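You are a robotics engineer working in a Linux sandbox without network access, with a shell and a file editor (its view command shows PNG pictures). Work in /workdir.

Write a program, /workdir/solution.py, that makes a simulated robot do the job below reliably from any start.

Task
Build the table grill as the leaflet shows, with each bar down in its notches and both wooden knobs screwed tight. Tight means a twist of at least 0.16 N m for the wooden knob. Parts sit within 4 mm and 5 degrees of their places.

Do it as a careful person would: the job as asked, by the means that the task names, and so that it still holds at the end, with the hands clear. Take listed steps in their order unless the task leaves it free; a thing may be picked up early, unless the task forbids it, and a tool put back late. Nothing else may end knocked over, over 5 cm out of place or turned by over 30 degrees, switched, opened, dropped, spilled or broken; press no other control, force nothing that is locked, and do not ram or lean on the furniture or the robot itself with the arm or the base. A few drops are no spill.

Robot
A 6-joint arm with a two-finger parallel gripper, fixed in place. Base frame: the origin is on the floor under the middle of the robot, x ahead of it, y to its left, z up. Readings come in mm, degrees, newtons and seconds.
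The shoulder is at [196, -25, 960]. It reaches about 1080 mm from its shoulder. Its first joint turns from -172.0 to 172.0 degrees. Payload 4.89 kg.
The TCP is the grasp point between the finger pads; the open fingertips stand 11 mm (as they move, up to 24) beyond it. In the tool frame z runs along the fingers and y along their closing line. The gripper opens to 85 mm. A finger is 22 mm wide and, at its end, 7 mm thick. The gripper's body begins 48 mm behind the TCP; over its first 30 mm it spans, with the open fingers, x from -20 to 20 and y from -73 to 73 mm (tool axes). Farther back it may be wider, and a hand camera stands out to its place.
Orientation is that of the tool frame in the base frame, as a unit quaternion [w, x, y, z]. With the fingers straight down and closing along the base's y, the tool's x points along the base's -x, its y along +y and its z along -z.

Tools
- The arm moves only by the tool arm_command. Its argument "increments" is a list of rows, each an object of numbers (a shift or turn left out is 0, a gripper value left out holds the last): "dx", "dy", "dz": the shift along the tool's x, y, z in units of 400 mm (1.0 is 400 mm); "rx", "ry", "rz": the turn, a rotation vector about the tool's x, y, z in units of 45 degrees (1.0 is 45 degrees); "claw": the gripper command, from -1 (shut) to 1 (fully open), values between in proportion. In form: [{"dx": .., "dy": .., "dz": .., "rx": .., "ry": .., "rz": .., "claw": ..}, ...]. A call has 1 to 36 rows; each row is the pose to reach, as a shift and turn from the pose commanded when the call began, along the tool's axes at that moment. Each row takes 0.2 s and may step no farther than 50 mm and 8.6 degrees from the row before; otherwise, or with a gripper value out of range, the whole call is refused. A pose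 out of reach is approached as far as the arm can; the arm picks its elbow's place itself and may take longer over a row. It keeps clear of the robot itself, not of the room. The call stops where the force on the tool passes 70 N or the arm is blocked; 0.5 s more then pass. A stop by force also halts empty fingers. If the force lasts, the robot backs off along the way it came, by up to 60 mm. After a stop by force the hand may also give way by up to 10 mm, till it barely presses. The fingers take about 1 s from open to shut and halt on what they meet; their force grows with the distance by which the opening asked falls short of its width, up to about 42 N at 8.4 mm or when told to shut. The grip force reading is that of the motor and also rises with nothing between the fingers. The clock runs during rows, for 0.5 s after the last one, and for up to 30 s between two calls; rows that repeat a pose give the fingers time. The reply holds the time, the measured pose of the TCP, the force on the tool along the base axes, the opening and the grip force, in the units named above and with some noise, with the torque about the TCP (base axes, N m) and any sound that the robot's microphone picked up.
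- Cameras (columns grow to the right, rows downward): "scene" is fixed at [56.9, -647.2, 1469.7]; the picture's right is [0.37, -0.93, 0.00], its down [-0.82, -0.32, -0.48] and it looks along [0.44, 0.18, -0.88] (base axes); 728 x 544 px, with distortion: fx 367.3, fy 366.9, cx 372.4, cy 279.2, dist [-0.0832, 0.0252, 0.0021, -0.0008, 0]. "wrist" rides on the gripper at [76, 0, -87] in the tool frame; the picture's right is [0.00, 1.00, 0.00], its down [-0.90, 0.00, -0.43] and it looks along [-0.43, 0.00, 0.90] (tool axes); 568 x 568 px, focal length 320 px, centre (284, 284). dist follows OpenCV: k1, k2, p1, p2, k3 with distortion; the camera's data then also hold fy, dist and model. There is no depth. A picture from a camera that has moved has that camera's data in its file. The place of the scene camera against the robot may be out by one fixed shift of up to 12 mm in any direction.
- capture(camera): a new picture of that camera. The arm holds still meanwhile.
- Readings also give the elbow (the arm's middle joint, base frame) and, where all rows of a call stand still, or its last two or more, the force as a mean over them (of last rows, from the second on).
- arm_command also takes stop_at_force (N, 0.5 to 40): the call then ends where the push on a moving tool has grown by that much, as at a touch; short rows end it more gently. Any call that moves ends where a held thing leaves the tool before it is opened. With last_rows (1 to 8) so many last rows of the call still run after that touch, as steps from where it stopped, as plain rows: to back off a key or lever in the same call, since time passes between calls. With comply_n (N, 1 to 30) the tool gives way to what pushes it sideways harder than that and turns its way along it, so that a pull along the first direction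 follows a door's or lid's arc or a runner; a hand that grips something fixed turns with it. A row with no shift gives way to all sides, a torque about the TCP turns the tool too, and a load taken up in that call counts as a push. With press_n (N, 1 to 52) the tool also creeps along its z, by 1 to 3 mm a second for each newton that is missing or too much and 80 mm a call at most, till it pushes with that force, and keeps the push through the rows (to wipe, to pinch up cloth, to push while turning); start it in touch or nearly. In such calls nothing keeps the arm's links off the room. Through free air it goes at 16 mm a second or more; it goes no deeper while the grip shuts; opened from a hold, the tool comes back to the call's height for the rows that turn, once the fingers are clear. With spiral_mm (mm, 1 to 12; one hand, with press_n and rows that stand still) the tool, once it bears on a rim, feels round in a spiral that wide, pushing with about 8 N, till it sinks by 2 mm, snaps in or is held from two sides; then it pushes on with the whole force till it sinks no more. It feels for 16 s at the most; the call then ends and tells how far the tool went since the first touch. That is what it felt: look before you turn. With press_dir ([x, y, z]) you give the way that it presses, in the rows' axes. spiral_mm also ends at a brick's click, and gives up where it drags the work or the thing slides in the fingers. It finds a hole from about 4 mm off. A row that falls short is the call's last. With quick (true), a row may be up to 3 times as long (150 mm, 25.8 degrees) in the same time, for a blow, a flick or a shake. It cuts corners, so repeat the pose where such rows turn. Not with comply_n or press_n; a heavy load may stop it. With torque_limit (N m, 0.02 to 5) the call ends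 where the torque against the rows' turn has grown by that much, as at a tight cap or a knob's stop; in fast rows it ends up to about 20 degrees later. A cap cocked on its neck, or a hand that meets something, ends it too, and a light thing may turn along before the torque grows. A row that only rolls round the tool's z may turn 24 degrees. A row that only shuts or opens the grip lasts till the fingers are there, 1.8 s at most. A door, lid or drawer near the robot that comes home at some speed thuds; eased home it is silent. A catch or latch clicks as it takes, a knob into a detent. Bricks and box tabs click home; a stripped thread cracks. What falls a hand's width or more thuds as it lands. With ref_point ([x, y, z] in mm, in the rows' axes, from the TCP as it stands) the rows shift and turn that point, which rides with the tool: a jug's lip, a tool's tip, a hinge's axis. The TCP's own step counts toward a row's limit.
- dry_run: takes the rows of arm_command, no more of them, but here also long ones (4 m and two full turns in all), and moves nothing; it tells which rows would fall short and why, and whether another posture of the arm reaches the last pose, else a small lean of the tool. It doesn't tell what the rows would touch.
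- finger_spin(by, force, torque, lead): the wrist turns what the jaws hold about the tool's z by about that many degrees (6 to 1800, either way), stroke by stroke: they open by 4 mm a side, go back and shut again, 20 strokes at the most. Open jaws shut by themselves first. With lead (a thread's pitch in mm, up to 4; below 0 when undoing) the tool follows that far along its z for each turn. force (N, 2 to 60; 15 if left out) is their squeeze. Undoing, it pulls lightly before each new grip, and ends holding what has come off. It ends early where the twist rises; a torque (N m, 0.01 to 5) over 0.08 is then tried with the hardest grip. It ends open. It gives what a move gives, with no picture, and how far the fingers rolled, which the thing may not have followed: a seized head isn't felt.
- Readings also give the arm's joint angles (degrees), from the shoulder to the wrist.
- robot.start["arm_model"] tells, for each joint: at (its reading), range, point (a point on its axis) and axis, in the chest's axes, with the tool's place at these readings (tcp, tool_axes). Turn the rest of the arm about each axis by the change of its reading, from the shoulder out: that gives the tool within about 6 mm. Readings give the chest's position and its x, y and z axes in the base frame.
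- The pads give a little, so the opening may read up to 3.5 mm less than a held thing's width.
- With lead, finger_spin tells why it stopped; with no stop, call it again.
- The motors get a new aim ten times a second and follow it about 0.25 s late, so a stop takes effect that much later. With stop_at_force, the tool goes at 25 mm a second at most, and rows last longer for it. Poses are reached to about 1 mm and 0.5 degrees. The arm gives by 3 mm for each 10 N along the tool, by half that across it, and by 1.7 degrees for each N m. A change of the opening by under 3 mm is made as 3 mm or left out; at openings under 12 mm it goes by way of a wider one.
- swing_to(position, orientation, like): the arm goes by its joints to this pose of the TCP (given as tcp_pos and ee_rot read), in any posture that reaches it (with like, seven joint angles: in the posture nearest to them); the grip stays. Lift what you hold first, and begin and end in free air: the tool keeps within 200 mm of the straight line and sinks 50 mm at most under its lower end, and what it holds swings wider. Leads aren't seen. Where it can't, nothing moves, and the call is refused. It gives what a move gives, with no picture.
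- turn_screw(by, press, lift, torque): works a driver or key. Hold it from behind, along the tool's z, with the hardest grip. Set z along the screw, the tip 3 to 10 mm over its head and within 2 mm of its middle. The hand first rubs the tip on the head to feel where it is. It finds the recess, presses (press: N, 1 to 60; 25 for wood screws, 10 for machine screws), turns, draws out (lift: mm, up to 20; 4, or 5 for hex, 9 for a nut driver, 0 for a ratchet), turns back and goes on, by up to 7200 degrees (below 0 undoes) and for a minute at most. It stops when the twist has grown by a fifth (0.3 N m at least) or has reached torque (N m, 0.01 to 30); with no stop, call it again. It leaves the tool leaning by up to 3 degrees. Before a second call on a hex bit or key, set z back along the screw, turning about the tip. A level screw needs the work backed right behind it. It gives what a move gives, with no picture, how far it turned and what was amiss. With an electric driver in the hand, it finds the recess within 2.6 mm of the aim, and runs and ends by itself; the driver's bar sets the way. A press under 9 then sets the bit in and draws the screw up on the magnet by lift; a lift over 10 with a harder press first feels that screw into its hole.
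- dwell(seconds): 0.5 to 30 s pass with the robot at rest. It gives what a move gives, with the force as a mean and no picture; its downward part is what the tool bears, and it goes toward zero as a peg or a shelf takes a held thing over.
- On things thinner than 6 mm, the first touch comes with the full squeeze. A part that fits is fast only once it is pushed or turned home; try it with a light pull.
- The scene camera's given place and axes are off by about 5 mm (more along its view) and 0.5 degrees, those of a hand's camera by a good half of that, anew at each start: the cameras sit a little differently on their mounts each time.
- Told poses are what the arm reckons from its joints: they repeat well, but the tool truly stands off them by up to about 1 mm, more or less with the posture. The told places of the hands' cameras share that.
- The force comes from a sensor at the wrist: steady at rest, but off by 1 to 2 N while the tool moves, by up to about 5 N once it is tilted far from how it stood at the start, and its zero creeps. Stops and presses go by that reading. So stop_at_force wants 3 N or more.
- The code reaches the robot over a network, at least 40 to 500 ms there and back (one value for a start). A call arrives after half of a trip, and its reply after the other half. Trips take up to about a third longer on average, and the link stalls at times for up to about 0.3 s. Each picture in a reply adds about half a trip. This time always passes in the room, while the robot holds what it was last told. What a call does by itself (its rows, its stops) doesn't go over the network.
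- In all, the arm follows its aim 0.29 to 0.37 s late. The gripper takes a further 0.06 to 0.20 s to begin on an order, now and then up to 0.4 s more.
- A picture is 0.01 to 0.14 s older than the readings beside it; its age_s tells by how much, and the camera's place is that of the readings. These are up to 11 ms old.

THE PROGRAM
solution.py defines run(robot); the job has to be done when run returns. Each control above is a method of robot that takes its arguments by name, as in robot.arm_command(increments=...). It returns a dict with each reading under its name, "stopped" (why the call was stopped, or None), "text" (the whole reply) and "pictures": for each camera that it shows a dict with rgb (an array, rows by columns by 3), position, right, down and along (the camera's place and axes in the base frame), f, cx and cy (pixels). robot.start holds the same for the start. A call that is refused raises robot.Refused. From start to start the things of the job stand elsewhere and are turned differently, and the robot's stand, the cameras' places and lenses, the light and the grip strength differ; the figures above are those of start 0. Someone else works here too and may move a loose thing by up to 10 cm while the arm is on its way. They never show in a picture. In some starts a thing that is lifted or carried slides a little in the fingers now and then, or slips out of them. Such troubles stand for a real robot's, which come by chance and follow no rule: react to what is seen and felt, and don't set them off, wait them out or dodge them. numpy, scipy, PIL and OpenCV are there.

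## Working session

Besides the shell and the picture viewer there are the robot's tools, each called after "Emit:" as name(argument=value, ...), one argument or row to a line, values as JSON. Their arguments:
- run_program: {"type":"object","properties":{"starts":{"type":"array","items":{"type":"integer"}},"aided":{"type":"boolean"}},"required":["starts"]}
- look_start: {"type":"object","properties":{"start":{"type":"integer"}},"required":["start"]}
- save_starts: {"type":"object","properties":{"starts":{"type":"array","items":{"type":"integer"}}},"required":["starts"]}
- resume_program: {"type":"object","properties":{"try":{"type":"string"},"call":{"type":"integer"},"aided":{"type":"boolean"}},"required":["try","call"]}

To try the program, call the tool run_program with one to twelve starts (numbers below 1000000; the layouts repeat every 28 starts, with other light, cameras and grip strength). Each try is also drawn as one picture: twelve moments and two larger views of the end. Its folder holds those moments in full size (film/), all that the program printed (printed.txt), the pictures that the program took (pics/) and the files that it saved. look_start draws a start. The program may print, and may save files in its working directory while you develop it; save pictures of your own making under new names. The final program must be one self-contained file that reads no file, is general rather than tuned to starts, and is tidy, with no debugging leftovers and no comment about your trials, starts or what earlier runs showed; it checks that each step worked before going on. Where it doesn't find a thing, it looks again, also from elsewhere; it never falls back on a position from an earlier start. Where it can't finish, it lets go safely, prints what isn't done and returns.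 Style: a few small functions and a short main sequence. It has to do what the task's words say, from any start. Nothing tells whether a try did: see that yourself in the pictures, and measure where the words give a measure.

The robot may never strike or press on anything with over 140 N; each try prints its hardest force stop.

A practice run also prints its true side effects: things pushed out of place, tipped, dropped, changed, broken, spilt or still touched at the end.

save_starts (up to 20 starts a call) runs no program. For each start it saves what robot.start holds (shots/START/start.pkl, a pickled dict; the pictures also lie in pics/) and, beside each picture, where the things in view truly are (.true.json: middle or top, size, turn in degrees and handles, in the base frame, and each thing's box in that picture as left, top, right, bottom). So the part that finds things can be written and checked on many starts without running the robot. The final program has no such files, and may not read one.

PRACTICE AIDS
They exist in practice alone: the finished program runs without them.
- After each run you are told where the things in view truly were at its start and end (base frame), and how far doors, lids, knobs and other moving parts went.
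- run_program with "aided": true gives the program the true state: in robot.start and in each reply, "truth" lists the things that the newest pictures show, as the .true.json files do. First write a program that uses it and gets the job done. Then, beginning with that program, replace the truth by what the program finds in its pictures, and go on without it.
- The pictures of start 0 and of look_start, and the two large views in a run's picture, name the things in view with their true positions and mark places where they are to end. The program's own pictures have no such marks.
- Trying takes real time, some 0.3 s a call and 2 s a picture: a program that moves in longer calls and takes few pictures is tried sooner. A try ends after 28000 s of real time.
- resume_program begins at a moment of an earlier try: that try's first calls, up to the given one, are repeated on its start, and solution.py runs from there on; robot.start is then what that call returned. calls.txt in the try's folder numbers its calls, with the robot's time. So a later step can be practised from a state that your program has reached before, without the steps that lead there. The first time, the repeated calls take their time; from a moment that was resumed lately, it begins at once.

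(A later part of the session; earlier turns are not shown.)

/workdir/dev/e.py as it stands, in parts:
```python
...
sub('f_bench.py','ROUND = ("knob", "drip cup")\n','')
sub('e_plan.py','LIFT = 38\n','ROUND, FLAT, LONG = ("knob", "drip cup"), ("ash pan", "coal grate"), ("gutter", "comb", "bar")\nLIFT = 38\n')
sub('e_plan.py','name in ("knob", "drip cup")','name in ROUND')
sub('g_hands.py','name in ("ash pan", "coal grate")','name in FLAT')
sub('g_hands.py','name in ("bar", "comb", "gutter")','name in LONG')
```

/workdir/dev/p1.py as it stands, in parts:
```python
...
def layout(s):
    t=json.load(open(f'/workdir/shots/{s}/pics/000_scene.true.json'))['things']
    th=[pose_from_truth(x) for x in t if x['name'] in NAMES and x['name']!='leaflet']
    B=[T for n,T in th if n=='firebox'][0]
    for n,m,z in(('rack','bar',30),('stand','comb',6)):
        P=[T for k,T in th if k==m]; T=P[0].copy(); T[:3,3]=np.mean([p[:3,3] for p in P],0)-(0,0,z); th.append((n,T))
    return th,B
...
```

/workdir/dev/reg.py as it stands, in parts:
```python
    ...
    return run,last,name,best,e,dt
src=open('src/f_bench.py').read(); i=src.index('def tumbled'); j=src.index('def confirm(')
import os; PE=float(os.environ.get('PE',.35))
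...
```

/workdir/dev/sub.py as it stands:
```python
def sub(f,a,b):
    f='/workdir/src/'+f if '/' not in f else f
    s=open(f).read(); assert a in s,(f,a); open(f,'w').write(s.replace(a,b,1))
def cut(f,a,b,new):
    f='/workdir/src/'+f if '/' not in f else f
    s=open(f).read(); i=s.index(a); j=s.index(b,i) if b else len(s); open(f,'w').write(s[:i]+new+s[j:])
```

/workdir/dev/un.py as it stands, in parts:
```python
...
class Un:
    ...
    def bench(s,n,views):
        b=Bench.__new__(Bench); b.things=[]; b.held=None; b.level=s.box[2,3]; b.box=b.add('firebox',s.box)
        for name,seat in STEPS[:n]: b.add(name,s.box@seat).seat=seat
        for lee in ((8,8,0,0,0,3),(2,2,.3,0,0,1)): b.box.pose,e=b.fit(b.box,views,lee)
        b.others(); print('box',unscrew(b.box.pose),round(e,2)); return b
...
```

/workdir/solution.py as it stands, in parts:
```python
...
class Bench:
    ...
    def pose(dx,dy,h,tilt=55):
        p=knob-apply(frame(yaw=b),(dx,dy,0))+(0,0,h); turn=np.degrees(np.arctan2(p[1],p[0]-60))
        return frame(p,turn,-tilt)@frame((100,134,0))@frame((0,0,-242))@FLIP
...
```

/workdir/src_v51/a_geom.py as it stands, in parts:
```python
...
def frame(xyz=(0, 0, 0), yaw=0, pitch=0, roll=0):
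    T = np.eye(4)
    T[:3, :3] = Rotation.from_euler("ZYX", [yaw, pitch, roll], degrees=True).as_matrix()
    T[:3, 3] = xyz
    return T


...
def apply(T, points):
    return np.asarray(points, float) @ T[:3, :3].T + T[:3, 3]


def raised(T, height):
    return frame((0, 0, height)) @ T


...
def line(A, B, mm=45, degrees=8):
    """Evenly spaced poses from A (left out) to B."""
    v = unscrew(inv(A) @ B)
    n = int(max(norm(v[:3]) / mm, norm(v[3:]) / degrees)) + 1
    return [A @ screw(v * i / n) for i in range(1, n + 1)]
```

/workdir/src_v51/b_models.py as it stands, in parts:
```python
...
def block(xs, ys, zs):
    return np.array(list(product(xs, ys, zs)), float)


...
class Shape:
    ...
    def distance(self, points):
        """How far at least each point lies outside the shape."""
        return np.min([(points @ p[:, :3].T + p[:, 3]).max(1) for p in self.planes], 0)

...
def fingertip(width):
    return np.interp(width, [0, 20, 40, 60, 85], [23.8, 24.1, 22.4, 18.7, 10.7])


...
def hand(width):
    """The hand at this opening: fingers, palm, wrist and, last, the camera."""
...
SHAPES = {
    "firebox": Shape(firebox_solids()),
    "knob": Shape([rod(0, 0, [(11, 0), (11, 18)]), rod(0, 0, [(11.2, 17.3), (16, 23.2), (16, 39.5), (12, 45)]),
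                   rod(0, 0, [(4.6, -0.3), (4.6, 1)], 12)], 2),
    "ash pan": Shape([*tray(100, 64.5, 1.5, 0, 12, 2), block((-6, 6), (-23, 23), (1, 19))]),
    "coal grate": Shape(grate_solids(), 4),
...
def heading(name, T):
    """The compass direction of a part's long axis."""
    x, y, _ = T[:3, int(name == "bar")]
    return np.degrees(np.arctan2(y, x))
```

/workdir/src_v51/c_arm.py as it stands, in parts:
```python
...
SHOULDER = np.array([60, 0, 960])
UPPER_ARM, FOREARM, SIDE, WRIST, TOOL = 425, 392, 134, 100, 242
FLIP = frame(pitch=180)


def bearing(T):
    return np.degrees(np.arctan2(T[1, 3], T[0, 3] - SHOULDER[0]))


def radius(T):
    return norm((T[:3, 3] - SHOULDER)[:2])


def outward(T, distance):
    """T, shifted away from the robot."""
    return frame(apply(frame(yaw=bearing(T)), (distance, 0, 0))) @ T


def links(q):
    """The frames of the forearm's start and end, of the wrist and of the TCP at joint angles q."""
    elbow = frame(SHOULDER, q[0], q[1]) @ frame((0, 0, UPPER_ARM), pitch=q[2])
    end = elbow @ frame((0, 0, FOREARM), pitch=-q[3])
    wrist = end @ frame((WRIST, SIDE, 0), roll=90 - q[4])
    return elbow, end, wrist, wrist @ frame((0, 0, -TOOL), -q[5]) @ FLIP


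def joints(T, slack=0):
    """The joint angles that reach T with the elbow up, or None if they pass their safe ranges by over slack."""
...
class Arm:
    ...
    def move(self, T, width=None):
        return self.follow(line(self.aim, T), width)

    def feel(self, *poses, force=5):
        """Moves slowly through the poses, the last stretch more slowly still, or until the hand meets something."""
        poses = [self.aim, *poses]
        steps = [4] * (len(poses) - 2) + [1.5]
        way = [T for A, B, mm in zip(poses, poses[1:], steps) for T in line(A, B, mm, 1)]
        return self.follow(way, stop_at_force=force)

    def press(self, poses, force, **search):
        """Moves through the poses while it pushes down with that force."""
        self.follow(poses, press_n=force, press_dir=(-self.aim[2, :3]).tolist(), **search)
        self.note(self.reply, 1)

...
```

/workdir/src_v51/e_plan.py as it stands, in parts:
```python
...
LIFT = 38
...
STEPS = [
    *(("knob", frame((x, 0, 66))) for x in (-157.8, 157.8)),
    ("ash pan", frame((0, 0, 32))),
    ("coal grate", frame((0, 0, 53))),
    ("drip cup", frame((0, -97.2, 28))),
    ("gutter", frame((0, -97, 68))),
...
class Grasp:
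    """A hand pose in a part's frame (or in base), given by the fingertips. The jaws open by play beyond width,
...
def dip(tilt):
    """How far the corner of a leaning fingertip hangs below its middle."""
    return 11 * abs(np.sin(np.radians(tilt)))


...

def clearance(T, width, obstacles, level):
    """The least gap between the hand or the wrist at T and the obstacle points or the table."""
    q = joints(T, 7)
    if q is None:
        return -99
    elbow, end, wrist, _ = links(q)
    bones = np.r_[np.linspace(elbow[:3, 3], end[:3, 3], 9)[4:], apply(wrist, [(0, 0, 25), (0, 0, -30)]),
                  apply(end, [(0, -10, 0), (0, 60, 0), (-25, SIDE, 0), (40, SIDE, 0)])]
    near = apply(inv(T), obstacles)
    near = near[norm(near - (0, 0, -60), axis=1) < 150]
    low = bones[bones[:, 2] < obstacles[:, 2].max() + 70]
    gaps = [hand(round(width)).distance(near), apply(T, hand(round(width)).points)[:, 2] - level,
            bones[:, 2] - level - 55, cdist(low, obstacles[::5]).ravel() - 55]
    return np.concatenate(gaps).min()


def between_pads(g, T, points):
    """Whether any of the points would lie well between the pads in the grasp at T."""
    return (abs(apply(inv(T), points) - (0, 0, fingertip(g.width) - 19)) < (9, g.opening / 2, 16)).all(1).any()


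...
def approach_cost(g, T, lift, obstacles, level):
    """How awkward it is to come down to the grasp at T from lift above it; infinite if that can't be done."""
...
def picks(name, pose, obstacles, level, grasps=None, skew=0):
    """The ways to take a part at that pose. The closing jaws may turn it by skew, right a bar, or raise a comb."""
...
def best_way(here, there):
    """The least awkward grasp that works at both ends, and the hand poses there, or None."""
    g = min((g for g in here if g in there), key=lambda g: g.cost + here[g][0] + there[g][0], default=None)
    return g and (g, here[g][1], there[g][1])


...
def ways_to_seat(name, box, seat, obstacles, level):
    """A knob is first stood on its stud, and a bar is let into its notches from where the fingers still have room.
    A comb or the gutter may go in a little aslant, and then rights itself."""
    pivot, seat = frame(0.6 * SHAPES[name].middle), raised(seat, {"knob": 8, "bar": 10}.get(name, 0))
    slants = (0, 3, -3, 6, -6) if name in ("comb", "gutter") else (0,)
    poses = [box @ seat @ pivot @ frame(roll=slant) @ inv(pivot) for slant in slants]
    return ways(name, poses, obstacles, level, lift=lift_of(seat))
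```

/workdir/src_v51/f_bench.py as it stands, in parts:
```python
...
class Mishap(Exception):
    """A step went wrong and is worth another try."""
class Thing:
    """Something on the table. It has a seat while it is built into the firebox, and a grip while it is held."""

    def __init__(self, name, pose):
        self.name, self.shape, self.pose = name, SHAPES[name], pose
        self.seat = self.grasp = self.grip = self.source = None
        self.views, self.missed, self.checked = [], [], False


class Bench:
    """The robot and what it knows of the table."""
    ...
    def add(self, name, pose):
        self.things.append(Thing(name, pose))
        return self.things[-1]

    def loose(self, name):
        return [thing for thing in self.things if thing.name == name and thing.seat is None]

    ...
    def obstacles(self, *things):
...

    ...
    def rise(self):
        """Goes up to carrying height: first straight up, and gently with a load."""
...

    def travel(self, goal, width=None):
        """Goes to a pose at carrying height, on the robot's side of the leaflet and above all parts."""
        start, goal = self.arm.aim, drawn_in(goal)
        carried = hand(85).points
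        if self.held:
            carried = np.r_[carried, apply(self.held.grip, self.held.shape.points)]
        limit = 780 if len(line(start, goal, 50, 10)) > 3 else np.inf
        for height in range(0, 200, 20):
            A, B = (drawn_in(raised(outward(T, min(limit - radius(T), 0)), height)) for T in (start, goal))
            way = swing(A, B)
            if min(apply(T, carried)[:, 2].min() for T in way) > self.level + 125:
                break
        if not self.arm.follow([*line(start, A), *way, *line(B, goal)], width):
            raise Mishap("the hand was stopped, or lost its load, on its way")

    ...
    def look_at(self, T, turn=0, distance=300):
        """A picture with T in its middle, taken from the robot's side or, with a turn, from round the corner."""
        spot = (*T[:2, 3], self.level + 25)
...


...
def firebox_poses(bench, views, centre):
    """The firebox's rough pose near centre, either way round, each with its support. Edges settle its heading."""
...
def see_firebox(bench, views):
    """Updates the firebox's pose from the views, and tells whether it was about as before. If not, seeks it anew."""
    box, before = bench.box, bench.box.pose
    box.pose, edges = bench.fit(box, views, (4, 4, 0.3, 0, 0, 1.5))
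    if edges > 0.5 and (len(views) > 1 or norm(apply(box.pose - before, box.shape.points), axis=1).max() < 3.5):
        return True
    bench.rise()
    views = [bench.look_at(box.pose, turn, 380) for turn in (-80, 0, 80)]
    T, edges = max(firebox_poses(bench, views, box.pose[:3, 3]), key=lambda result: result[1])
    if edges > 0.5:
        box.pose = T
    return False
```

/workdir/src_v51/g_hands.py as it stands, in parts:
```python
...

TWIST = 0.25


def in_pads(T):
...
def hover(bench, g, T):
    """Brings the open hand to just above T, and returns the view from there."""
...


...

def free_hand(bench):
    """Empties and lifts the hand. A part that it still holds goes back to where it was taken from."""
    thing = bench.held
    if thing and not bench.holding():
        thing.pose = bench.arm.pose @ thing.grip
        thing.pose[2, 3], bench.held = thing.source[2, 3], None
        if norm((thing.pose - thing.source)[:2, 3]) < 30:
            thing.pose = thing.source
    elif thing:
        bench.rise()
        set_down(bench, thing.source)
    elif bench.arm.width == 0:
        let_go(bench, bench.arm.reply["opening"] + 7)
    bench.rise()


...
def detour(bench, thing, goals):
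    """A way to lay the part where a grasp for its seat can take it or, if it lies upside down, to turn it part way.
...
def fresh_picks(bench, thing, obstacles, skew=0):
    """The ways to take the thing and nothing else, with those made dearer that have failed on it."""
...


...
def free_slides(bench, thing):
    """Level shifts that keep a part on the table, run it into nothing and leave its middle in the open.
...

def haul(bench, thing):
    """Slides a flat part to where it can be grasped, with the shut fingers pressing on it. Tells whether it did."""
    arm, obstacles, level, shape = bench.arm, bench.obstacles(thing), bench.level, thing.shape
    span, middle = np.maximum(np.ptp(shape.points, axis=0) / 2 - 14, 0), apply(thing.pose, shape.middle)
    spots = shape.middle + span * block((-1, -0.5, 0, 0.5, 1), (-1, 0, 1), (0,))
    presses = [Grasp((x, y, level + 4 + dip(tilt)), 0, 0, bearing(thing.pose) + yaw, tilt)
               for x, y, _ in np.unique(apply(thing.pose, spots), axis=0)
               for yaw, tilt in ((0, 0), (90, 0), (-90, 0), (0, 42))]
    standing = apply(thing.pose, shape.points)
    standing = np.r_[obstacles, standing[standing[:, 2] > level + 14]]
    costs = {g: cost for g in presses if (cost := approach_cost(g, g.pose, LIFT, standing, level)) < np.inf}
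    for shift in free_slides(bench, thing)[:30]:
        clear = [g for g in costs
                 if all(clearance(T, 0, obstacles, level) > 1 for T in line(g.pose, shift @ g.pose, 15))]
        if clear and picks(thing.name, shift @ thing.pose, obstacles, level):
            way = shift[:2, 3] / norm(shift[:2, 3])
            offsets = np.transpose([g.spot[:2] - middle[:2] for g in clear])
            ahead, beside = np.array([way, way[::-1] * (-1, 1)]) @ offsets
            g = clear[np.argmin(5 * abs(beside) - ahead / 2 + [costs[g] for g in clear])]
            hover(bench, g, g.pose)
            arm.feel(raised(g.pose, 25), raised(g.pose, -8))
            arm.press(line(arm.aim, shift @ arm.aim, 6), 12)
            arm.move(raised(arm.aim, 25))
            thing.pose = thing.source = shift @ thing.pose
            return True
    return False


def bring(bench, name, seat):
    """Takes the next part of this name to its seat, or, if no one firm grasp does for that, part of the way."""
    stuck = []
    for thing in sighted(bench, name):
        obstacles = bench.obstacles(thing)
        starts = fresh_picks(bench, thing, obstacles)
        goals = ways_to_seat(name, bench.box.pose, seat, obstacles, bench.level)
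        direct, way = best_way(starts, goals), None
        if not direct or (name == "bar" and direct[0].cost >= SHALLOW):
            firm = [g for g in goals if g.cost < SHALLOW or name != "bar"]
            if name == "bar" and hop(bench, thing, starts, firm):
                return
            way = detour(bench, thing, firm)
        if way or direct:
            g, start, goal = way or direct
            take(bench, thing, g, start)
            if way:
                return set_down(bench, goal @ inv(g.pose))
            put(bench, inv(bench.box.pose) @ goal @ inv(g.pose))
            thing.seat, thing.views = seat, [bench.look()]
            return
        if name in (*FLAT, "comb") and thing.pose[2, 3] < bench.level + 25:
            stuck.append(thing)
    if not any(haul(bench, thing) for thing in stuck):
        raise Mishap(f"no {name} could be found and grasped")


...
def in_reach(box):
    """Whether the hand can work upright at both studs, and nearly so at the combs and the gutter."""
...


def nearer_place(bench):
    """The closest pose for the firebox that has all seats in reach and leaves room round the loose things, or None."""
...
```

Emit:
resume_program(
  try="runs/050_start96",
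  call=113,
  aided=true,
)

```text
start 96: the program ran to its end; ended at 787 s after 205 calls; force stops 0; side effects: none; picture: runs/055_start96/film.png
truly, at the start (base frame, mm): grill firebox middle [715.0, 209.0, 793.0], turned -87.0 degrees; ash pan middle [603.0, 598.0, 759.0], turned 102.0 degrees; coal grate middle [864.0, 537.0, 760.0], turned 157.0 degrees; notched comb middle [522.0, 154.0, 781.0], turned -87.0 degrees; notched comb middle [560.0, 155.0, 781.0], turned -87.0 degrees; grill bar middle [840.0, -72.0, 791.0], turned -94.0 degrees; grill bar middle [837.0, -110.0, 791.0], turned -94.0 degrees; grill bar middle [834.0, -148.0, 791.0], turned -94.0 degrees; grill bar middle [831.0, -186.0, 791.0], turned -94.0 degrees; grill bar middle [829.0, -224.0, 791.0], turned -94.0 degrees; grill bar middle [826.0, -262.0, 791.0], turned -94.0 degrees; drip cup middle [863.0, 119.0, 765.0], turned 139.0 degrees; fat gutter middle [527.0, -126.0, 759.0], turned -83.0 degrees; wooden knob middle [683.0, -105.0, 766.0], turned -37.0 degrees; wooden knob middle [654.0, -226.0, 766.0], turned -126.0 degrees
truly, at the end (base frame, mm): grill firebox middle [715.0, 209.0, 793.0], turned -88.0 degrees; ash pan middle [740.0, 210.0, 791.0], turned 93.0 degrees; coal grate middle [864.0, 537.0, 760.0], turned 157.0 degrees; notched comb middle [522.0, 154.0, 781.0], turned -87.0 degrees; notched comb middle [560.0, 155.0, 781.0], turned -87.0 degrees; grill bar middle [840.0, -72.0, 791.0], turned -94.0 degrees; grill bar middle [837.0, -110.0, 791.0], turned -94.0 degrees; grill bar middle [834.0, -148.0, 791.0], turned -94.0 degrees; grill bar middle [831.0, -186.0, 791.0], turned -94.0 degrees; grill bar middle [829.0, -224.0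, 791.0], turned -94.0 degrees; grill bar middle [826.0, -262.0, 791.0], turned -94.0 degrees; firelighter box middle [1095.0, 670.0, 805.0], turned -83.0 degrees; leaflet middle [1026.0, 178.0, 883.0], turned -90.0 degrees
0 0 h 64.0 knob in end axes [  1.   1. -64.] 
0 -30 h 57.3 knob in end axes [ -0. -30. -57.] 
0 -55 h 43.5 knob in end axes [ -4. -55. -43.] 
0 -80 h 62.0 knob in end axes [ -8. -79. -62.] 
0 40 h 59.6 knob in end axes [ -2.  40. -60.] 
0 80 h 41.3 knob in end axes [ -9.  78. -41.] 
0 134 h 79.1 knob in end axes [-23. 133. -79.] 
30 0 h 63.7 knob in end axes [ 30.  -0. -64.] 
55 0 h 53.7 knob in end axes [ 55.   1. -54.] 
-30 0 h 57.3 knob in end axes [-30.  -0. -57.] 
30 40 h 65.7 knob in end axes [ 27.  41. -66.] 
55 40 h 54.0 knob in end axes [ 52.  43. -54.]
```

```bash
cd /workdir && cat dev/sim.py; cat dev/sub.py
```

```text
# geometry-only run through the whole job for each layout
from p1 import *
def job(s):
    th,B=layout(s); t0=time.time(); b=Bench.__new__(Bench); b.things=[]; b.held=None; b.level=750
    for n,T in th: b.add(n,T)
    b.box=next(t for t in b.things if t.name=='firebox')
    b.ground=np.vstack([apply(T,SHAPES[n].points)[:,:2] for n,T in th if n not in('firebox','leaflet','rack','stand')])
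    out=f'{s}:'; L=lambda T:'%.0f'%np.degrees(np.arccos(-T[2,2]*.99999))
    if not in_reach(outward(b.box.pose,1)):
        g=nearer_place(b); out+=' NODRAG' if g is None else ' drag%.0f'%norm((g-b.box.pose)[:2,3]); b.box.pose=b.box.pose if g is None else g
    for name,seat in STEPS:
        if len(sys.argv)>2 and name.split()[-1] not in sys.argv[2].split(',') :
            th=sorted(b.loose(name),key=lambda t:norm((t.pose-b.box.pose)[:2,3]))
            if th: th[0].seat=seat
            continue
        for _ in range(3):
            way=None
            for t in in_order(b,name):
                obs=b.obstacles(t); goals=ways_to_seat(name,b.box.pose,seat,obs,750)
                starts=fresh_picks(b,t,obs); direct=best_way(starts,goals)
                way=direct or detour(b,t,goals)
                if way: break
                out+=f' [{name} goals {len(goals)}]'
            if not way: out+=f' FAIL {name}'; break
            g,a,z=way
            if direct:
                if g.cost>=40 or max(int(L(a)),int(L(z)))>25: out+=f' {name.split()[-1][:3]}{L(a)}>{L(z)}'+(f'C{g.cost:.0f}' if g.cost>=40 else '')
                t.seat=seat; break
            out+=f' ({name.split()[-1][:3]} {L(a)}>{L(z)} w{g.width})'; t.pose=z@inv(g.pose)
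        if name=='knob' and not ways('knob',[b.box.pose@raised(seat,8)],b.obstacles(t),750,GRASPS['knob'][:2]): out+=' NOSPIN'
    return out+f' t={time.time()-t0:.0f}'
if __name__=='__main__':
    from multiprocessing import Pool
    for r in Pool(2).imap(job,eval(sys.argv[1])): print(r,flush=True)
def sub(f,a,b):
    f='/workdir/src/'+f if '/' not in f else f
    s=open(f).read(); assert a in s,(f,a); open(f,'w').write(s.replace(a,b,1))
def cut(f,a,b,new):
    f='/workdir/src/'+f if '/' not in f else f
    s=open(f).read(); i=s.index(a); j=s.index(b,i) if b else len(s); open(f,'w').write(s[:i]+new+s[j:])
```

```bash
cd /workdir && export OMP_NUM_THREADS=1 OPENBLAS_NUM_THREADS=1 && python3 dev/sim.py "range(28)" knob,pan,grate > /tmp/w/sim0.txt 2>&1; python3 - <<'E'
import sys; sys.path.insert(0,'dev')
from sub import *
sub('c_arm.py','''UPPER_ARM, FOREARM, SIDE, WRIST, TOOL = 425, 392, 134, 100, 242
''','''UPPER_ARM, FOREARM, SIDE, WRIST, TOOL = 425, 392, 134, 100, 242
FOREARM_ROOM, WRIST_ROOM = 78, 55
''')
cut('e_plan.py','def clearance(','def between_pads','''def clearance(T, width, obstacles, level):
    """The least gap between the hand, the wrist or the forearm at T and the obstacle points or the table."""
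    q = joints(T, 7)
    if q is None:
        return -99
    elbow, end, wrist, _ = links(q)
    bones = np.r_[np.linspace(elbow[:3, 3], end[:3, 3], 9)[4:], apply(end, [(0, 30, 0)]),
                  apply(end, [(0, 80, 0), (-35, SIDE, 0), (40, SIDE, 0)]), apply(wrist, [(0, 0, 25), (0, 0, -30)])]
    room, near = np.repeat([FOREARM_ROOM, WRIST_ROOM], [6, 5]), apply(inv(T), obstacles)
    near = near[norm(near - (0, 0, -60), axis=1) < 150]
    gaps = [hand(round(width)).distance(near), apply(T, hand(round(width)).points)[:, 2] - level,
            bones[:, 2] - level - room, cdist(bones, obstacles[::5]).min(1) - room]
    return np.concatenate(gaps).min()


''')
sub('f_bench.py','''            if min(apply(T, carried)[:, 2].min() for T in way) > self.level + 125:
                break
''','''            lows = [(apply(T, carried)[:, 2].min(), links(joints(T, 180))[1][2, 3] - FOREARM_ROOM) for T in way]
            if np.min(lows) > self.level + 125:
                break
''')
E
python3 dev/sim.py "range(28)" knob,pan,grate > /tmp/w/sim1.txt 2>&1; diff <(sed 's/ t=.*//' /tmp/w/sim0.txt) <(sed 's/ t=.*//' /tmp/w/sim1.txt)
```

```text
1,2c1,2
< 0: (kno 0>0 w22) kno20>70 kno20>70 (gra 48>48 w14.4)
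< 1: kno30>60 kno30>60 gra38>38
---
> 0: (kno 0>0 w22) kno30>60 kno20>70 [coal grate goals 17] FAIL coal grate
> 1: kno30>60 kno30>60 (gra 38>38 w39)
4c4
< 3: (kno 0>0 w22) kno20>70 kno20>70
---
> 3: (kno 0>0 w22) kno30>60 kno20>70
8c8
< 7: drag21 (kno 0>0 w22) kno20>70 kno20>70
---
> 7: drag21 (kno 0>0 w22) kno30>60 kno20>70
15c15
< 14: drag12 kno20>70 kno20>70 (gra 42>42 w14.4)
---
> 14: drag12 kno30>60 kno20>70 (gra 45>45 w39)
17c17
< 16: drag48 kno20>70 kno38>52 (gra 30>30 w39)
---
> 16: drag48 kno30>60 kno38>52 (gra 30>30 w39)
20c20
< 19: kno20>70 (kno 0>0 w32) kno20>70
---
> 19: kno30>60 (kno 0>0 w32) kno20>70
23c23
< 22: drag0 kno30>60 (gra 45>45 w14.4)
---
> 22: drag0 kno30>60 (gra 38>38 w14.4)
25c25
< 24: drag12 kno30>60 kno38>52 (gra 42>42 w39)
---
> 24: drag12 kno30>60 kno38>52 (gra 42>42 w14.4)
```

```bash
cd /workdir && export OMP_NUM_THREADS=1 OPENBLAS_NUM_THREADS=1 && python3 - <<'E'
import sys; sys.path.insert(0,'dev')
from sub import *
cut('g_hands.py','def haul(','def bring(','''def presses(bench, thing):
    """The ways to press on a flat part with the shut fingers, and their costs. Those tried before are dearer."""
    shape, level = thing.shape, bench.level
    ground = frame((*apply(thing.pose, shape.middle)[:2], level), heading(thing.name, thing.pose))
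    spots = np.maximum(np.ptp(shape.points, axis=0) / 2 - 14, 0) * block((-1, -0.5, 0, 0.5, 1), (-1, 0, 1), (0,))
    ahead, standing = bearing(thing.pose) - heading(thing.name, thing.pose), apply(thing.pose, shape.points)
    obstacles = np.r_[bench.obstacles(thing), standing[standing[:, 2] > level + 14]]
    options = [Grasp((x, y, 4 + dip(tilt)), 0, 0, ahead + yaw, tilt, base=ground)
               for x, y, _ in np.unique(spots, axis=0)
               for yaw, tilt in ((90, 0), (-90, 0), *product((0,), (0, 15, 25, 33, 42)))]
    costs = {g: approach_cost(g, g.pose, LIFT, obstacles, level) for g in options}
    return {g: cost + 70 * thing.missed.count(g.spot) for g, cost in costs.items() if cost < np.inf}


def best_slide(bench, thing):
    """A press and a shift that bring a flat part to where it can be grasped, or None.
    A press on the line of the shift, and well ahead, turns the part least."""
    obstacles, costs, middle = bench.obstacles(thing), presses(bench, thing), apply(thing.pose, thing.shape.middle)
    for shift in free_slides(bench, thing)[:30]:
        along = inv(frame(middle, np.degrees(np.arctan2(shift[1, 3], shift[0, 3]))))
        tips = {g: apply(along @ g.pose, (0, 0, fingertip(0))) for g in costs}
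        ranked = sorted(costs, key=lambda g: costs[g] + 5 * abs(tips[g][1]) - tips[g][0] / 2)
        clear = (g for g in ranked
                 if all(clearance(T, 0, obstacles, bench.level) > 1 for T in line(g.pose, shift @ g.pose, 15)))
        if picks(thing.name, shift @ thing.pose, obstacles, bench.level) and (g := next(clear, None)):
            return g, shift


def haul(bench, thing, g, shift):
    """Slides a flat part over the table, with the shut fingers pressing on it."""
    arm = bench.arm
    hover(bench, g, g.pose)
    arm.feel(raised(g.pose, 25), raised(g.pose, -8))
    arm.press(line(arm.aim, shift @ arm.aim, 6), 12)
    thing.pose = thing.source = frame((*(arm.pose - g.pose)[:2, 3], 0)) @ thing.pose
    thing.missed.append(g.spot)
    arm.move(raised(arm.aim, 25))


''')
sub('g_hands.py','''    if not any(haul(bench, thing) for thing in stuck):
        raise Mishap(f"no {name} could be found and grasped")
''','''    for thing in stuck:
        if slide := best_slide(bench, thing):
            return haul(bench, thing, *slide)
    raise Mishap(f"no {name} could be found and grasped")
''')
sub('f_bench.py','''    if edges > 0.5 and (len(views) > 1 or norm(apply(box.pose - before, box.shape.points), axis=1).max() < 3.5):
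        return True
    bench.rise()
    views = [bench.look_at(box.pose, turn, 380) for turn in (-80, 0, 80)]
    T, edges = max(firebox_poses(bench, views, box.pose[:3, 3]), key=lambda result: result[1])
    if edges > 0.5:
        box.pose = T
    return False
''','''    if edges > 0.5 and (len(views) > 1 or norm(apply(box.pose - before, box.shape.points), axis=1).max() < 3.5):
        box.source = None
        return True
    bench.rise()
    views = [bench.look_at(before, turn, 380) for turn in (-80, 0, 80)]
    T, edges = max(firebox_poses(bench, views, before[:3, 3]), key=lambda result: result[1])
    box.pose, box.source = (T, None) if edges > 0.5 else (before, before)
    return False
''')
sub('g_hands.py','''    free_hand(bench)
    for _ in range(3):
        if name == "knob"''','''    free_hand(bench)
    if bench.box.source is not None:
        see_firebox(bench, [bench.look_at(bench.box.pose)])
    for _ in range(3):
        if name == "knob"''')
sub('f_bench.py','''    """Something on the table. It has a seat while it is built into the firebox, and a grip while it is held."""
''','''    """Something on the table. It has a seat while it is built into the firebox, a grip while it is held,
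    and a source, its last known pose, from when it is disturbed until it is seen again."""
''')
E
cat > dev/far.py <<'E'
# planning only: flat parts moved by up to 100 mm. usage: far.py "range(28)" n
from p1 import *
def job(a):
    s,k=a; rng=np.random.default_rng(100*s+k); th,B=layout(s); t0=time.time(); b=Bench.__new__(Bench); b.things=[]; b.held=None; b.level=750
    for n,T in th: b.add(n,T)
    b.box=next(t for t in b.things if t.name=='firebox')
    b.ground=np.vstack([apply(T,SHAPES[n].points)[:,:2] for n,T in th if n not in('firebox','leaflet','rack','stand')])
    if not in_reach(outward(b.box.pose,1)):
        g=nearer_place(b); b.box.pose=b.box.pose if g is None else g
    for name,seat in STEPS[:3]: b.loose(name)[0].seat=seat
    name,seat=STEPS[3]; t=b.loose(name)[0]; L=lambda T:'%.0f'%np.degrees(np.arccos(-T[2,2]*.99999)); obs=b.obstacles(t)
    while k:
        T=frame(apply(frame(yaw=bearing(t.pose)+rng.uniform(-90,90)),(rng.uniform(60,100),0,0)))@t.pose@frame(yaw=rng.uniform(-30,30))
        if cdist(apply(T,t.shape.points[::4])[:,:2],obs[::4,:2]).min()>8: t.pose=T; break
    out=f'{s}.{k} r{radius(t.pose):.0f}:'; goals=ways_to_seat(name,b.box.pose,seat,obs,750)
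    for _ in range(4):
        direct=best_way(*(fresh_picks(b,t,obs),goals))
        if direct: out+=f' direct{L(direct[1])}'; break
        if way:=detour(b,t,goals): out+=f' detour{L(way[1])}'; t.pose=way[2]@inv(way[0].pose); continue
        if not (sl:=best_slide(b,t)): out+=f' FAIL presses {len(presses(b,t))} slides {len(free_slides(b,t))}'; break
        g,sh=sl; d=apply(inv(frame(apply(t.pose,t.shape.middle),np.degrees(np.arctan2(sh[1,3],sh[0,3]))))@g.pose,(0,0,24))
        out+=f' haul{L(g.pose)}/{norm(sh[:2,3]):.0f}mm({d[0]:.0f},{d[1]:.0f})'; t.pose=sh@t.pose
    return out+f' t={time.time()-t0:.0f}'
if __name__=='__main__':
    from multiprocessing import Pool
    for r in Pool(2).imap(job,[(s,k) for s in eval(sys.argv[1]) for k in range(int(sys.argv[2]))]): print(r,flush=True)
E
timeout 560 python3 dev/far.py "range(28)" 4 > /tmp/w/far.txt 2>&1; wc -l /tmp/w/far.txt; grep 'haul\|FAIL\|Error\|line' /tmp/w/far.txt
```

```text
65 /tmp/w/far.txt
0.0 r1066: haul25/100mm(69,17) direct20 t=7
0.1 r1164: FAIL presses 0 slides 51 t=8
0.2 r1120: FAIL presses 0 slides 58 t=8
0.3 r1087: haul33/130mm(51,-50) direct10 t=7
1.2 r1094: haul15/130mm(111,5) direct20 t=7
1.3 r1109: haul25/160mm(99,-0) direct10 t=6
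2.2 r1094: haul33/130mm(48,-13) direct20 t=6
2.3 r1073: haul25/100mm(69,-17) direct20 t=5
5.3 r1078: haul33/130mm(62,-35) direct10 t=7
6.2 r1073: haul15/100mm(99,-51) direct20 t=7
7.3 r1081: haul33/130mm(49,-13) direct10 t=9
  File "/workdir/dev/far.py", line 10, in job
IndexError: list index out of range
  File "/workdir/dev/far.py", line 26, in <module>
IndexError: list index out of range
```

```bash
cd /workdir && export OMP_NUM_THREADS=1 OPENBLAS_NUM_THREADS=1 && python3 - <<'E'
import sys; sys.path.insert(0,'dev')
from sub import *
sub('g_hands.py','''               for x, y, _ in np.unique(spots, axis=0)
               for yaw, tilt in ((90, 0), (-90, 0), *product((0,), (0, 15, 25, 33, 42)))]
''','''               for x, y, _ in np.unique(spots, axis=0) for yaw, tilt in PRESSING]
''')
sub('g_hands.py','''TWIST = 0.25
''','''TWIST = 0.25
PRESSING = [(90, 0), (-90, 0), (0, 0), (0, 15), (0, 25), (0, 33), *product((0, 25, -25), (42,)), (155, -52), (-155, -52)]
''')
sub('/workdir/dev/far.py','''    for name,seat in STEPS[:3]: b.loose(name)[0].seat=seat
''','''    for name,seat in STEPS[:3]: (b.loose(name) or [b.add(name,frame())])[0].seat=seat
    if not b.loose('coal grate'): return 'nograte'
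''')
E
timeout 570 python3 dev/far.py "[0,1,*range(14,28)]" 6 > /tmp/w/far.txt 2>&1; wc -l /tmp/w/far.txt; grep 'haul\|FAIL\|Error\|line\|nogr' /tmp/w/far.txt
```

```text
96 /tmp/w/far.txt
0.0 r1066: haul25/100mm(69,17) direct20 t=7
0.1 r1164: FAIL presses 0 slides 51 t=8
0.2 r1120: FAIL presses 0 slides 58 t=8
0.3 r1087: haul33/130mm(51,-50) direct10 t=6
0.4 r1084: haul33/130mm(51,-0) direct10 t=7
0.5 r1122: haul42/160mm(69,17) direct20 t=6
1.2 r1094: haul15/130mm(111,5) direct20 t=6
1.3 r1109: haul25/160mm(99,-0) direct10 t=6
1.4 r1097: haul33/130mm(48,-13) direct20 t=6
1.5 r1143: haul33/190mm(109,24) direct10 t=6
14.1 r1107: haul33/160mm(71,1) direct10 t=9
14.2 r1132: haul25/160mm(111,-5) direct20 t=8
14.3 r1118: haul33/160mm(69,-17) direct20 t=8
14.4 r1107: haul33/160mm(71,1) direct10 t=9
14.5 r1117: haul25/160mm(96,-26) direct10 t=8
16.1 r1084: haul15/130mm(111,5) direct10 t=11
17.1 r1111: haul52/160mm(62,-35) direct10 t=8
17.2 r1095: haul33/130mm(69,17) direct20 t=8
17.4 r1136: haul42/190mm(93,-60) direct10 t=8
17.5 r1138: FAIL presses 0 slides 67 t=11
18.1 r1092: haul33/130mm(49,-13) direct20 t=12
18.3 r1122: haul33/160mm(51,99) direct20 t=12
18.4 r1063: haul25/100mm(51,0) direct20 t=12
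18.5 r1107: haul52/160mm(49,-13) direct10 t=12
21.4 r1059: haul25/100mm(69,-17) direct20 t=8
22.1 r1109: haul25/160mm(111,-5) direct20 t=10
22.2 r1132: haul42/160mm(62,-35) direct20 t=10
22.3 r1126: haul33/160mm(93,-60) direct20 t=10
22.4 r1119: haul42/160mm(49,13) direct10 t=10
22.5 r1147: haul33/190mm(106,-34) direct20 t=10
23.1 r1082: haul25/130mm(71,1) direct20 t=8
23.3 r1078: haul25/130mm(71,1) direct10 t=9
23.5 r1059: haul25/100mm(69,-17) direct20 t=10
24.1 r1118: haul25/160mm(109,-24) direct10 t=10
24.2 r1140: haul33/190mm(111,5) direct10 t=9
24.3 r1143: haul33/190mm(51,99) direct30 t=11
24.4 r1146: haul33/190mm(111,5) direct10 t=9
24.5 r1119: FAIL presses 0 slides 57 t=13
26.1 r1066: haul25/100mm(69,-17) direct20 t=11
26.3 r1073: haul25/100mm(51,-0) direct20 t=10
26.4 r1091: haul25/130mm(71,1) direct20 t=10
```

```bash
cd /workdir; ls; ls src dev; wc -l src/*.py; awk 'length>120{print FILENAME": "FNR}' src/*.py; diff -r src src_v51 | head -150
```

```text
dev
pics
runs
shots
solution.py
src
src_old
src_v32
src_v36
src_v44
src_v47
src_v51
start0
t.png
dev:
all10.pkl
arm2.py
b1.py
base.py
br.sh
calruns.pkl
chk.py
col.py
core.py
data.py
drops.py
ds.py
dt.py
dt2.py
dt3.py
dv.py
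e.py
ex1.py
ex2.py
ex3.py
ex4.py
ex5.py
ex6.py
ex7.py
ex8.py
f1.py
far.py
fb10.pkl
ff.py
ff2.py
fit2.py
fit3.py
fit4.py
fitdims.py
g1.py
g2.py
g3.py
g4.py
g5.py
h1.py
h2.py
h3.py
h4.py
h5.py
h6.py
hand.py
inject.py
jaws.pkl
k1.py
k2.py
k3.py
k4.py
layouts.png
lib.py
log.py
m0.png
m1.py
m18.png
m27.png
m9.png
mk.sh
models.py
mont.py
mounts.pkl
mv.py
o1.txt
o2.txt
ov.py
p1.py
p2.py
p3.py
reach.py
reg.py
resume.py
s1.py
s2.py
sim.py
slip.py
sub.py
t.png
t2.png
t_bar.png
t_comb.png
t_gutter.png
t_knob.png
tile.py
truth.py
un.py
v1.py
v2.py
v3.py
v4.py
v5.py
v6.py
vis.py
wrap.py
x1.py
x2.py
x3.py
x4.py
x5.py
x6.py
x7.py

src:
a_geom.py
b_models.py
c_arm.py
d_vision.py
e_plan.py
f_bench.py
g_hands.py
z_main.py
   57 src/a_geom.py
  173 src/b_models.py
  116 src/c_arm.py
  249 src/d_vision.py
  186 src/e_plan.py
  317 src/f_bench.py
  420 src/g_hands.py
   32 src/z_main.py
 1550 total
src/g_hands.py: 5
diff -r src/c_arm.py src_v51/c_arm.py
6d5
< FOREARM_ROOM, WRIST_ROOM = 78, 55
diff -r src/e_plan.py src_v51/e_plan.py
94c94
<     """The least gap between the hand, the wrist or the forearm at T and the obstacle points or the table."""
---
>     """The least gap between the hand or the wrist at T and the obstacle points or the table."""
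99,101c99,101
<     bones = np.r_[np.linspace(elbow[:3, 3], end[:3, 3], 9)[4:], apply(end, [(0, 30, 0)]),
<                   apply(end, [(0, 80, 0), (-35, SIDE, 0), (40, SIDE, 0)]), apply(wrist, [(0, 0, 25), (0, 0, -30)])]
<     room, near = np.repeat([FOREARM_ROOM, WRIST_ROOM], [6, 5]), apply(inv(T), obstacles)
---
>     bones = np.r_[np.linspace(elbow[:3, 3], end[:3, 3], 9)[4:], apply(wrist, [(0, 0, 25), (0, 0, -30)]),
>                   apply(end, [(0, -10, 0), (0, 60, 0), (-25, SIDE, 0), (40, SIDE, 0)])]
>     near = apply(inv(T), obstacles)
102a103
>     low = bones[bones[:, 2] < obstacles[:, 2].max() + 70]
104c105
<             bones[:, 2] - level - room, cdist(bones, obstacles[::5]).min(1) - room]
---
>             bones[:, 2] - level - 55, cdist(low, obstacles[::5]).ravel() - 55]
diff -r src/f_bench.py src_v51/f_bench.py
17,18c17
<     """Something on the table. It has a seat while it is built into the firebox, a grip while it is held,
<     and a source, its last known pose, from when it is disturbed until it is seen again."""
---
>     """Something on the table. It has a seat while it is built into the firebox, and a grip while it is held."""
87,88c86
<             lows = [(apply(T, carried)[:, 2].min(), links(joints(T, 180))[1][2, 3] - FOREARM_ROOM) for T in way]
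<             if np.min(lows) > self.level + 125:
---
>             if min(apply(T, carried)[:, 2].min() for T in way) > self.level + 125:
311d308
<         box.source = None
314,316c311,314
<     views = [bench.look_at(before, turn, 380) for turn in (-80, 0, 80)]
<     T, edges = max(firebox_poses(bench, views, before[:3, 3]), key=lambda result: result[1])
<     box.pose, box.source = (T, None) if edges > 0.5 else (before, before)
---
>     views = [bench.look_at(box.pose, turn, 380) for turn in (-80, 0, 80)]
>     T, edges = max(firebox_poses(bench, views, box.pose[:3, 3]), key=lambda result: result[1])
>     if edges > 0.5:
>         box.pose = T
diff -r src/g_hands.py src_v51/g_hands.py
5d4
< PRESSING = [(90, 0), (-90, 0), (0, 0), (0, 15), (0, 25), (0, 33), *product((0, 25, -25), (42,)), (155, -52), (-155, -52)]
263,279c262,272
< def presses(bench, thing):
<     """The ways to press on a flat part with the shut fingers, and their costs. Those tried before are dearer."""
<     shape, level = thing.shape, bench.level
<     ground = frame((*apply(thing.pose, shape.middle)[:2], level), heading(thing.name, thing.pose))
<     spots = np.maximum(np.ptp(shape.points, axis=0) / 2 - 14, 0) * block((-1, -0.5, 0, 0.5, 1), (-1, 0, 1), (0,))
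<     ahead, standing = bearing(thing.pose) - heading(thing.name, thing.pose), apply(thing.pose, shape.points)
<     obstacles = np.r_[bench.obstacles(thing), standing[standing[:, 2] > level + 14]]
<     options = [Grasp((x, y, 4 + dip(tilt)), 0, 0, ahead + yaw, tilt, base=ground)
<                for x, y, _ in np.unique(spots, axis=0) for yaw, tilt in PRESSING]
<     costs = {g: approach_cost(g, g.pose, LIFT, obstacles, level) for g in options}
<     return {g: cost + 70 * thing.missed.count(g.spot) for g, cost in costs.items() if cost < np.inf}
< 
< 
< def best_slide(bench, thing):
<     """A press and a shift that bring a flat part to where it can be grasped, or None.
<     A press on the line of the shift, and well ahead, turns the part least."""
<     obstacles, costs, middle = bench.obstacles(thing), presses(bench, thing), apply(thing.pose, thing.shape.middle)
---
> def haul(bench, thing):
>     """Slides a flat part to where it can be grasped, with the shut fingers pressing on it. Tells whether it did."""
>     arm, obstacles, level, shape = bench.arm, bench.obstacles(thing), bench.level, thing.shape
>     span, middle = np.maximum(np.ptp(shape.points, axis=0) / 2 - 14, 0), apply(thing.pose, shape.middle)
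>     spots = shape.middle + span * block((-1, -0.5, 0, 0.5, 1), (-1, 0, 1), (0,))
>     presses = [Grasp((x, y, level + 4 + dip(tilt)), 0, 0, bearing(thing.pose) + yaw, tilt)
>                for x, y, _ in np.unique(apply(thing.pose, spots), axis=0)
>                for yaw, tilt in ((0, 0), (90, 0), (-90, 0), (0, 42))]
>     standing = apply(thing.pose, shape.points)
>     standing = np.r_[obstacles, standing[standing[:, 2] > level + 14]]
>     costs = {g: cost for g in presses if (cost := approach_cost(g, g.pose, LIFT, standing, level)) < np.inf}
281,298c274,287
<         along = inv(frame(middle, np.degrees(np.arctan2(shift[1, 3], shift[0, 3]))))
<         tips = {g: apply(along @ g.pose, (0, 0, fingertip(0))) for g in costs}
<         ranked = sorted(costs, key=lambda g: costs[g] + 5 * abs(tips[g][1]) - tips[g][0] / 2)
<         clear = (g for g in ranked
<                  if all(clearance(T, 0, obstacles, bench.level) > 1 for T in line(g.pose, shift @ g.pose, 15)))
<         if picks(thing.name, shift @ thing.pose, obstacles, bench.level) and (g := next(clear, None)):
<             return g, shift
< 
< 
< def haul(bench, thing, g, shift):
<     """Slides a flat part over the table, with the shut fingers pressing on it."""
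<     arm = bench.arm
<     hover(bench, g, g.pose)
<     arm.feel(raised(g.pose, 25), raised(g.pose, -8))
<     arm.press(line(arm.aim, shift @ arm.aim, 6), 12)
<     thing.pose = thing.source = frame((*(arm.pose - g.pose)[:2, 3], 0)) @ thing.pose
<     thing.missed.append(g.spot)
<     arm.move(raised(arm.aim, 25))
---
>         clear = [g for g in costs
>                  if all(clearance(T, 0, obstacles, level) > 1 for T in line(g.pose, shift @ g.pose, 15))]
>         if clear and picks(thing.name, shift @ thing.pose, obstacles, level):
>             way = shift[:2, 3] / norm(shift[:2, 3])
>             offsets = np.transpose([g.spot[:2] - middle[:2] for g in clear])
>             ahead, beside = np.array([way, way[::-1] * (-1, 1)]) @ offsets
>             g = clear[np.argmin(5 * abs(beside) - ahead / 2 + [costs[g] for g in clear])]
>             hover(bench, g, g.pose)
>             arm.feel(raised(g.pose, 25), raised(g.pose, -8))
>             arm.press(line(arm.aim, shift @ arm.aim, 6), 12)
>             arm.move(raised(arm.aim, 25))
>             thing.pose = thing.source = shift @ thing.pose
>             return True
>     return False
324,327c313,314
<     for thing in stuck:
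<         if slide := best_slide(bench, thing):
<             return haul(bench, thing, *slide)
<     raise Mishap(f"no {name} could be found and grasped")
---
>     if not any(haul(bench, thing) for thing in stuck):
>         raise Mishap(f"no {name} could be found and grasped")
409,410d395
<     if bench.box.source is not None:
<         see_firebox(bench, [bench.look_at(bench.box.pose)])
```

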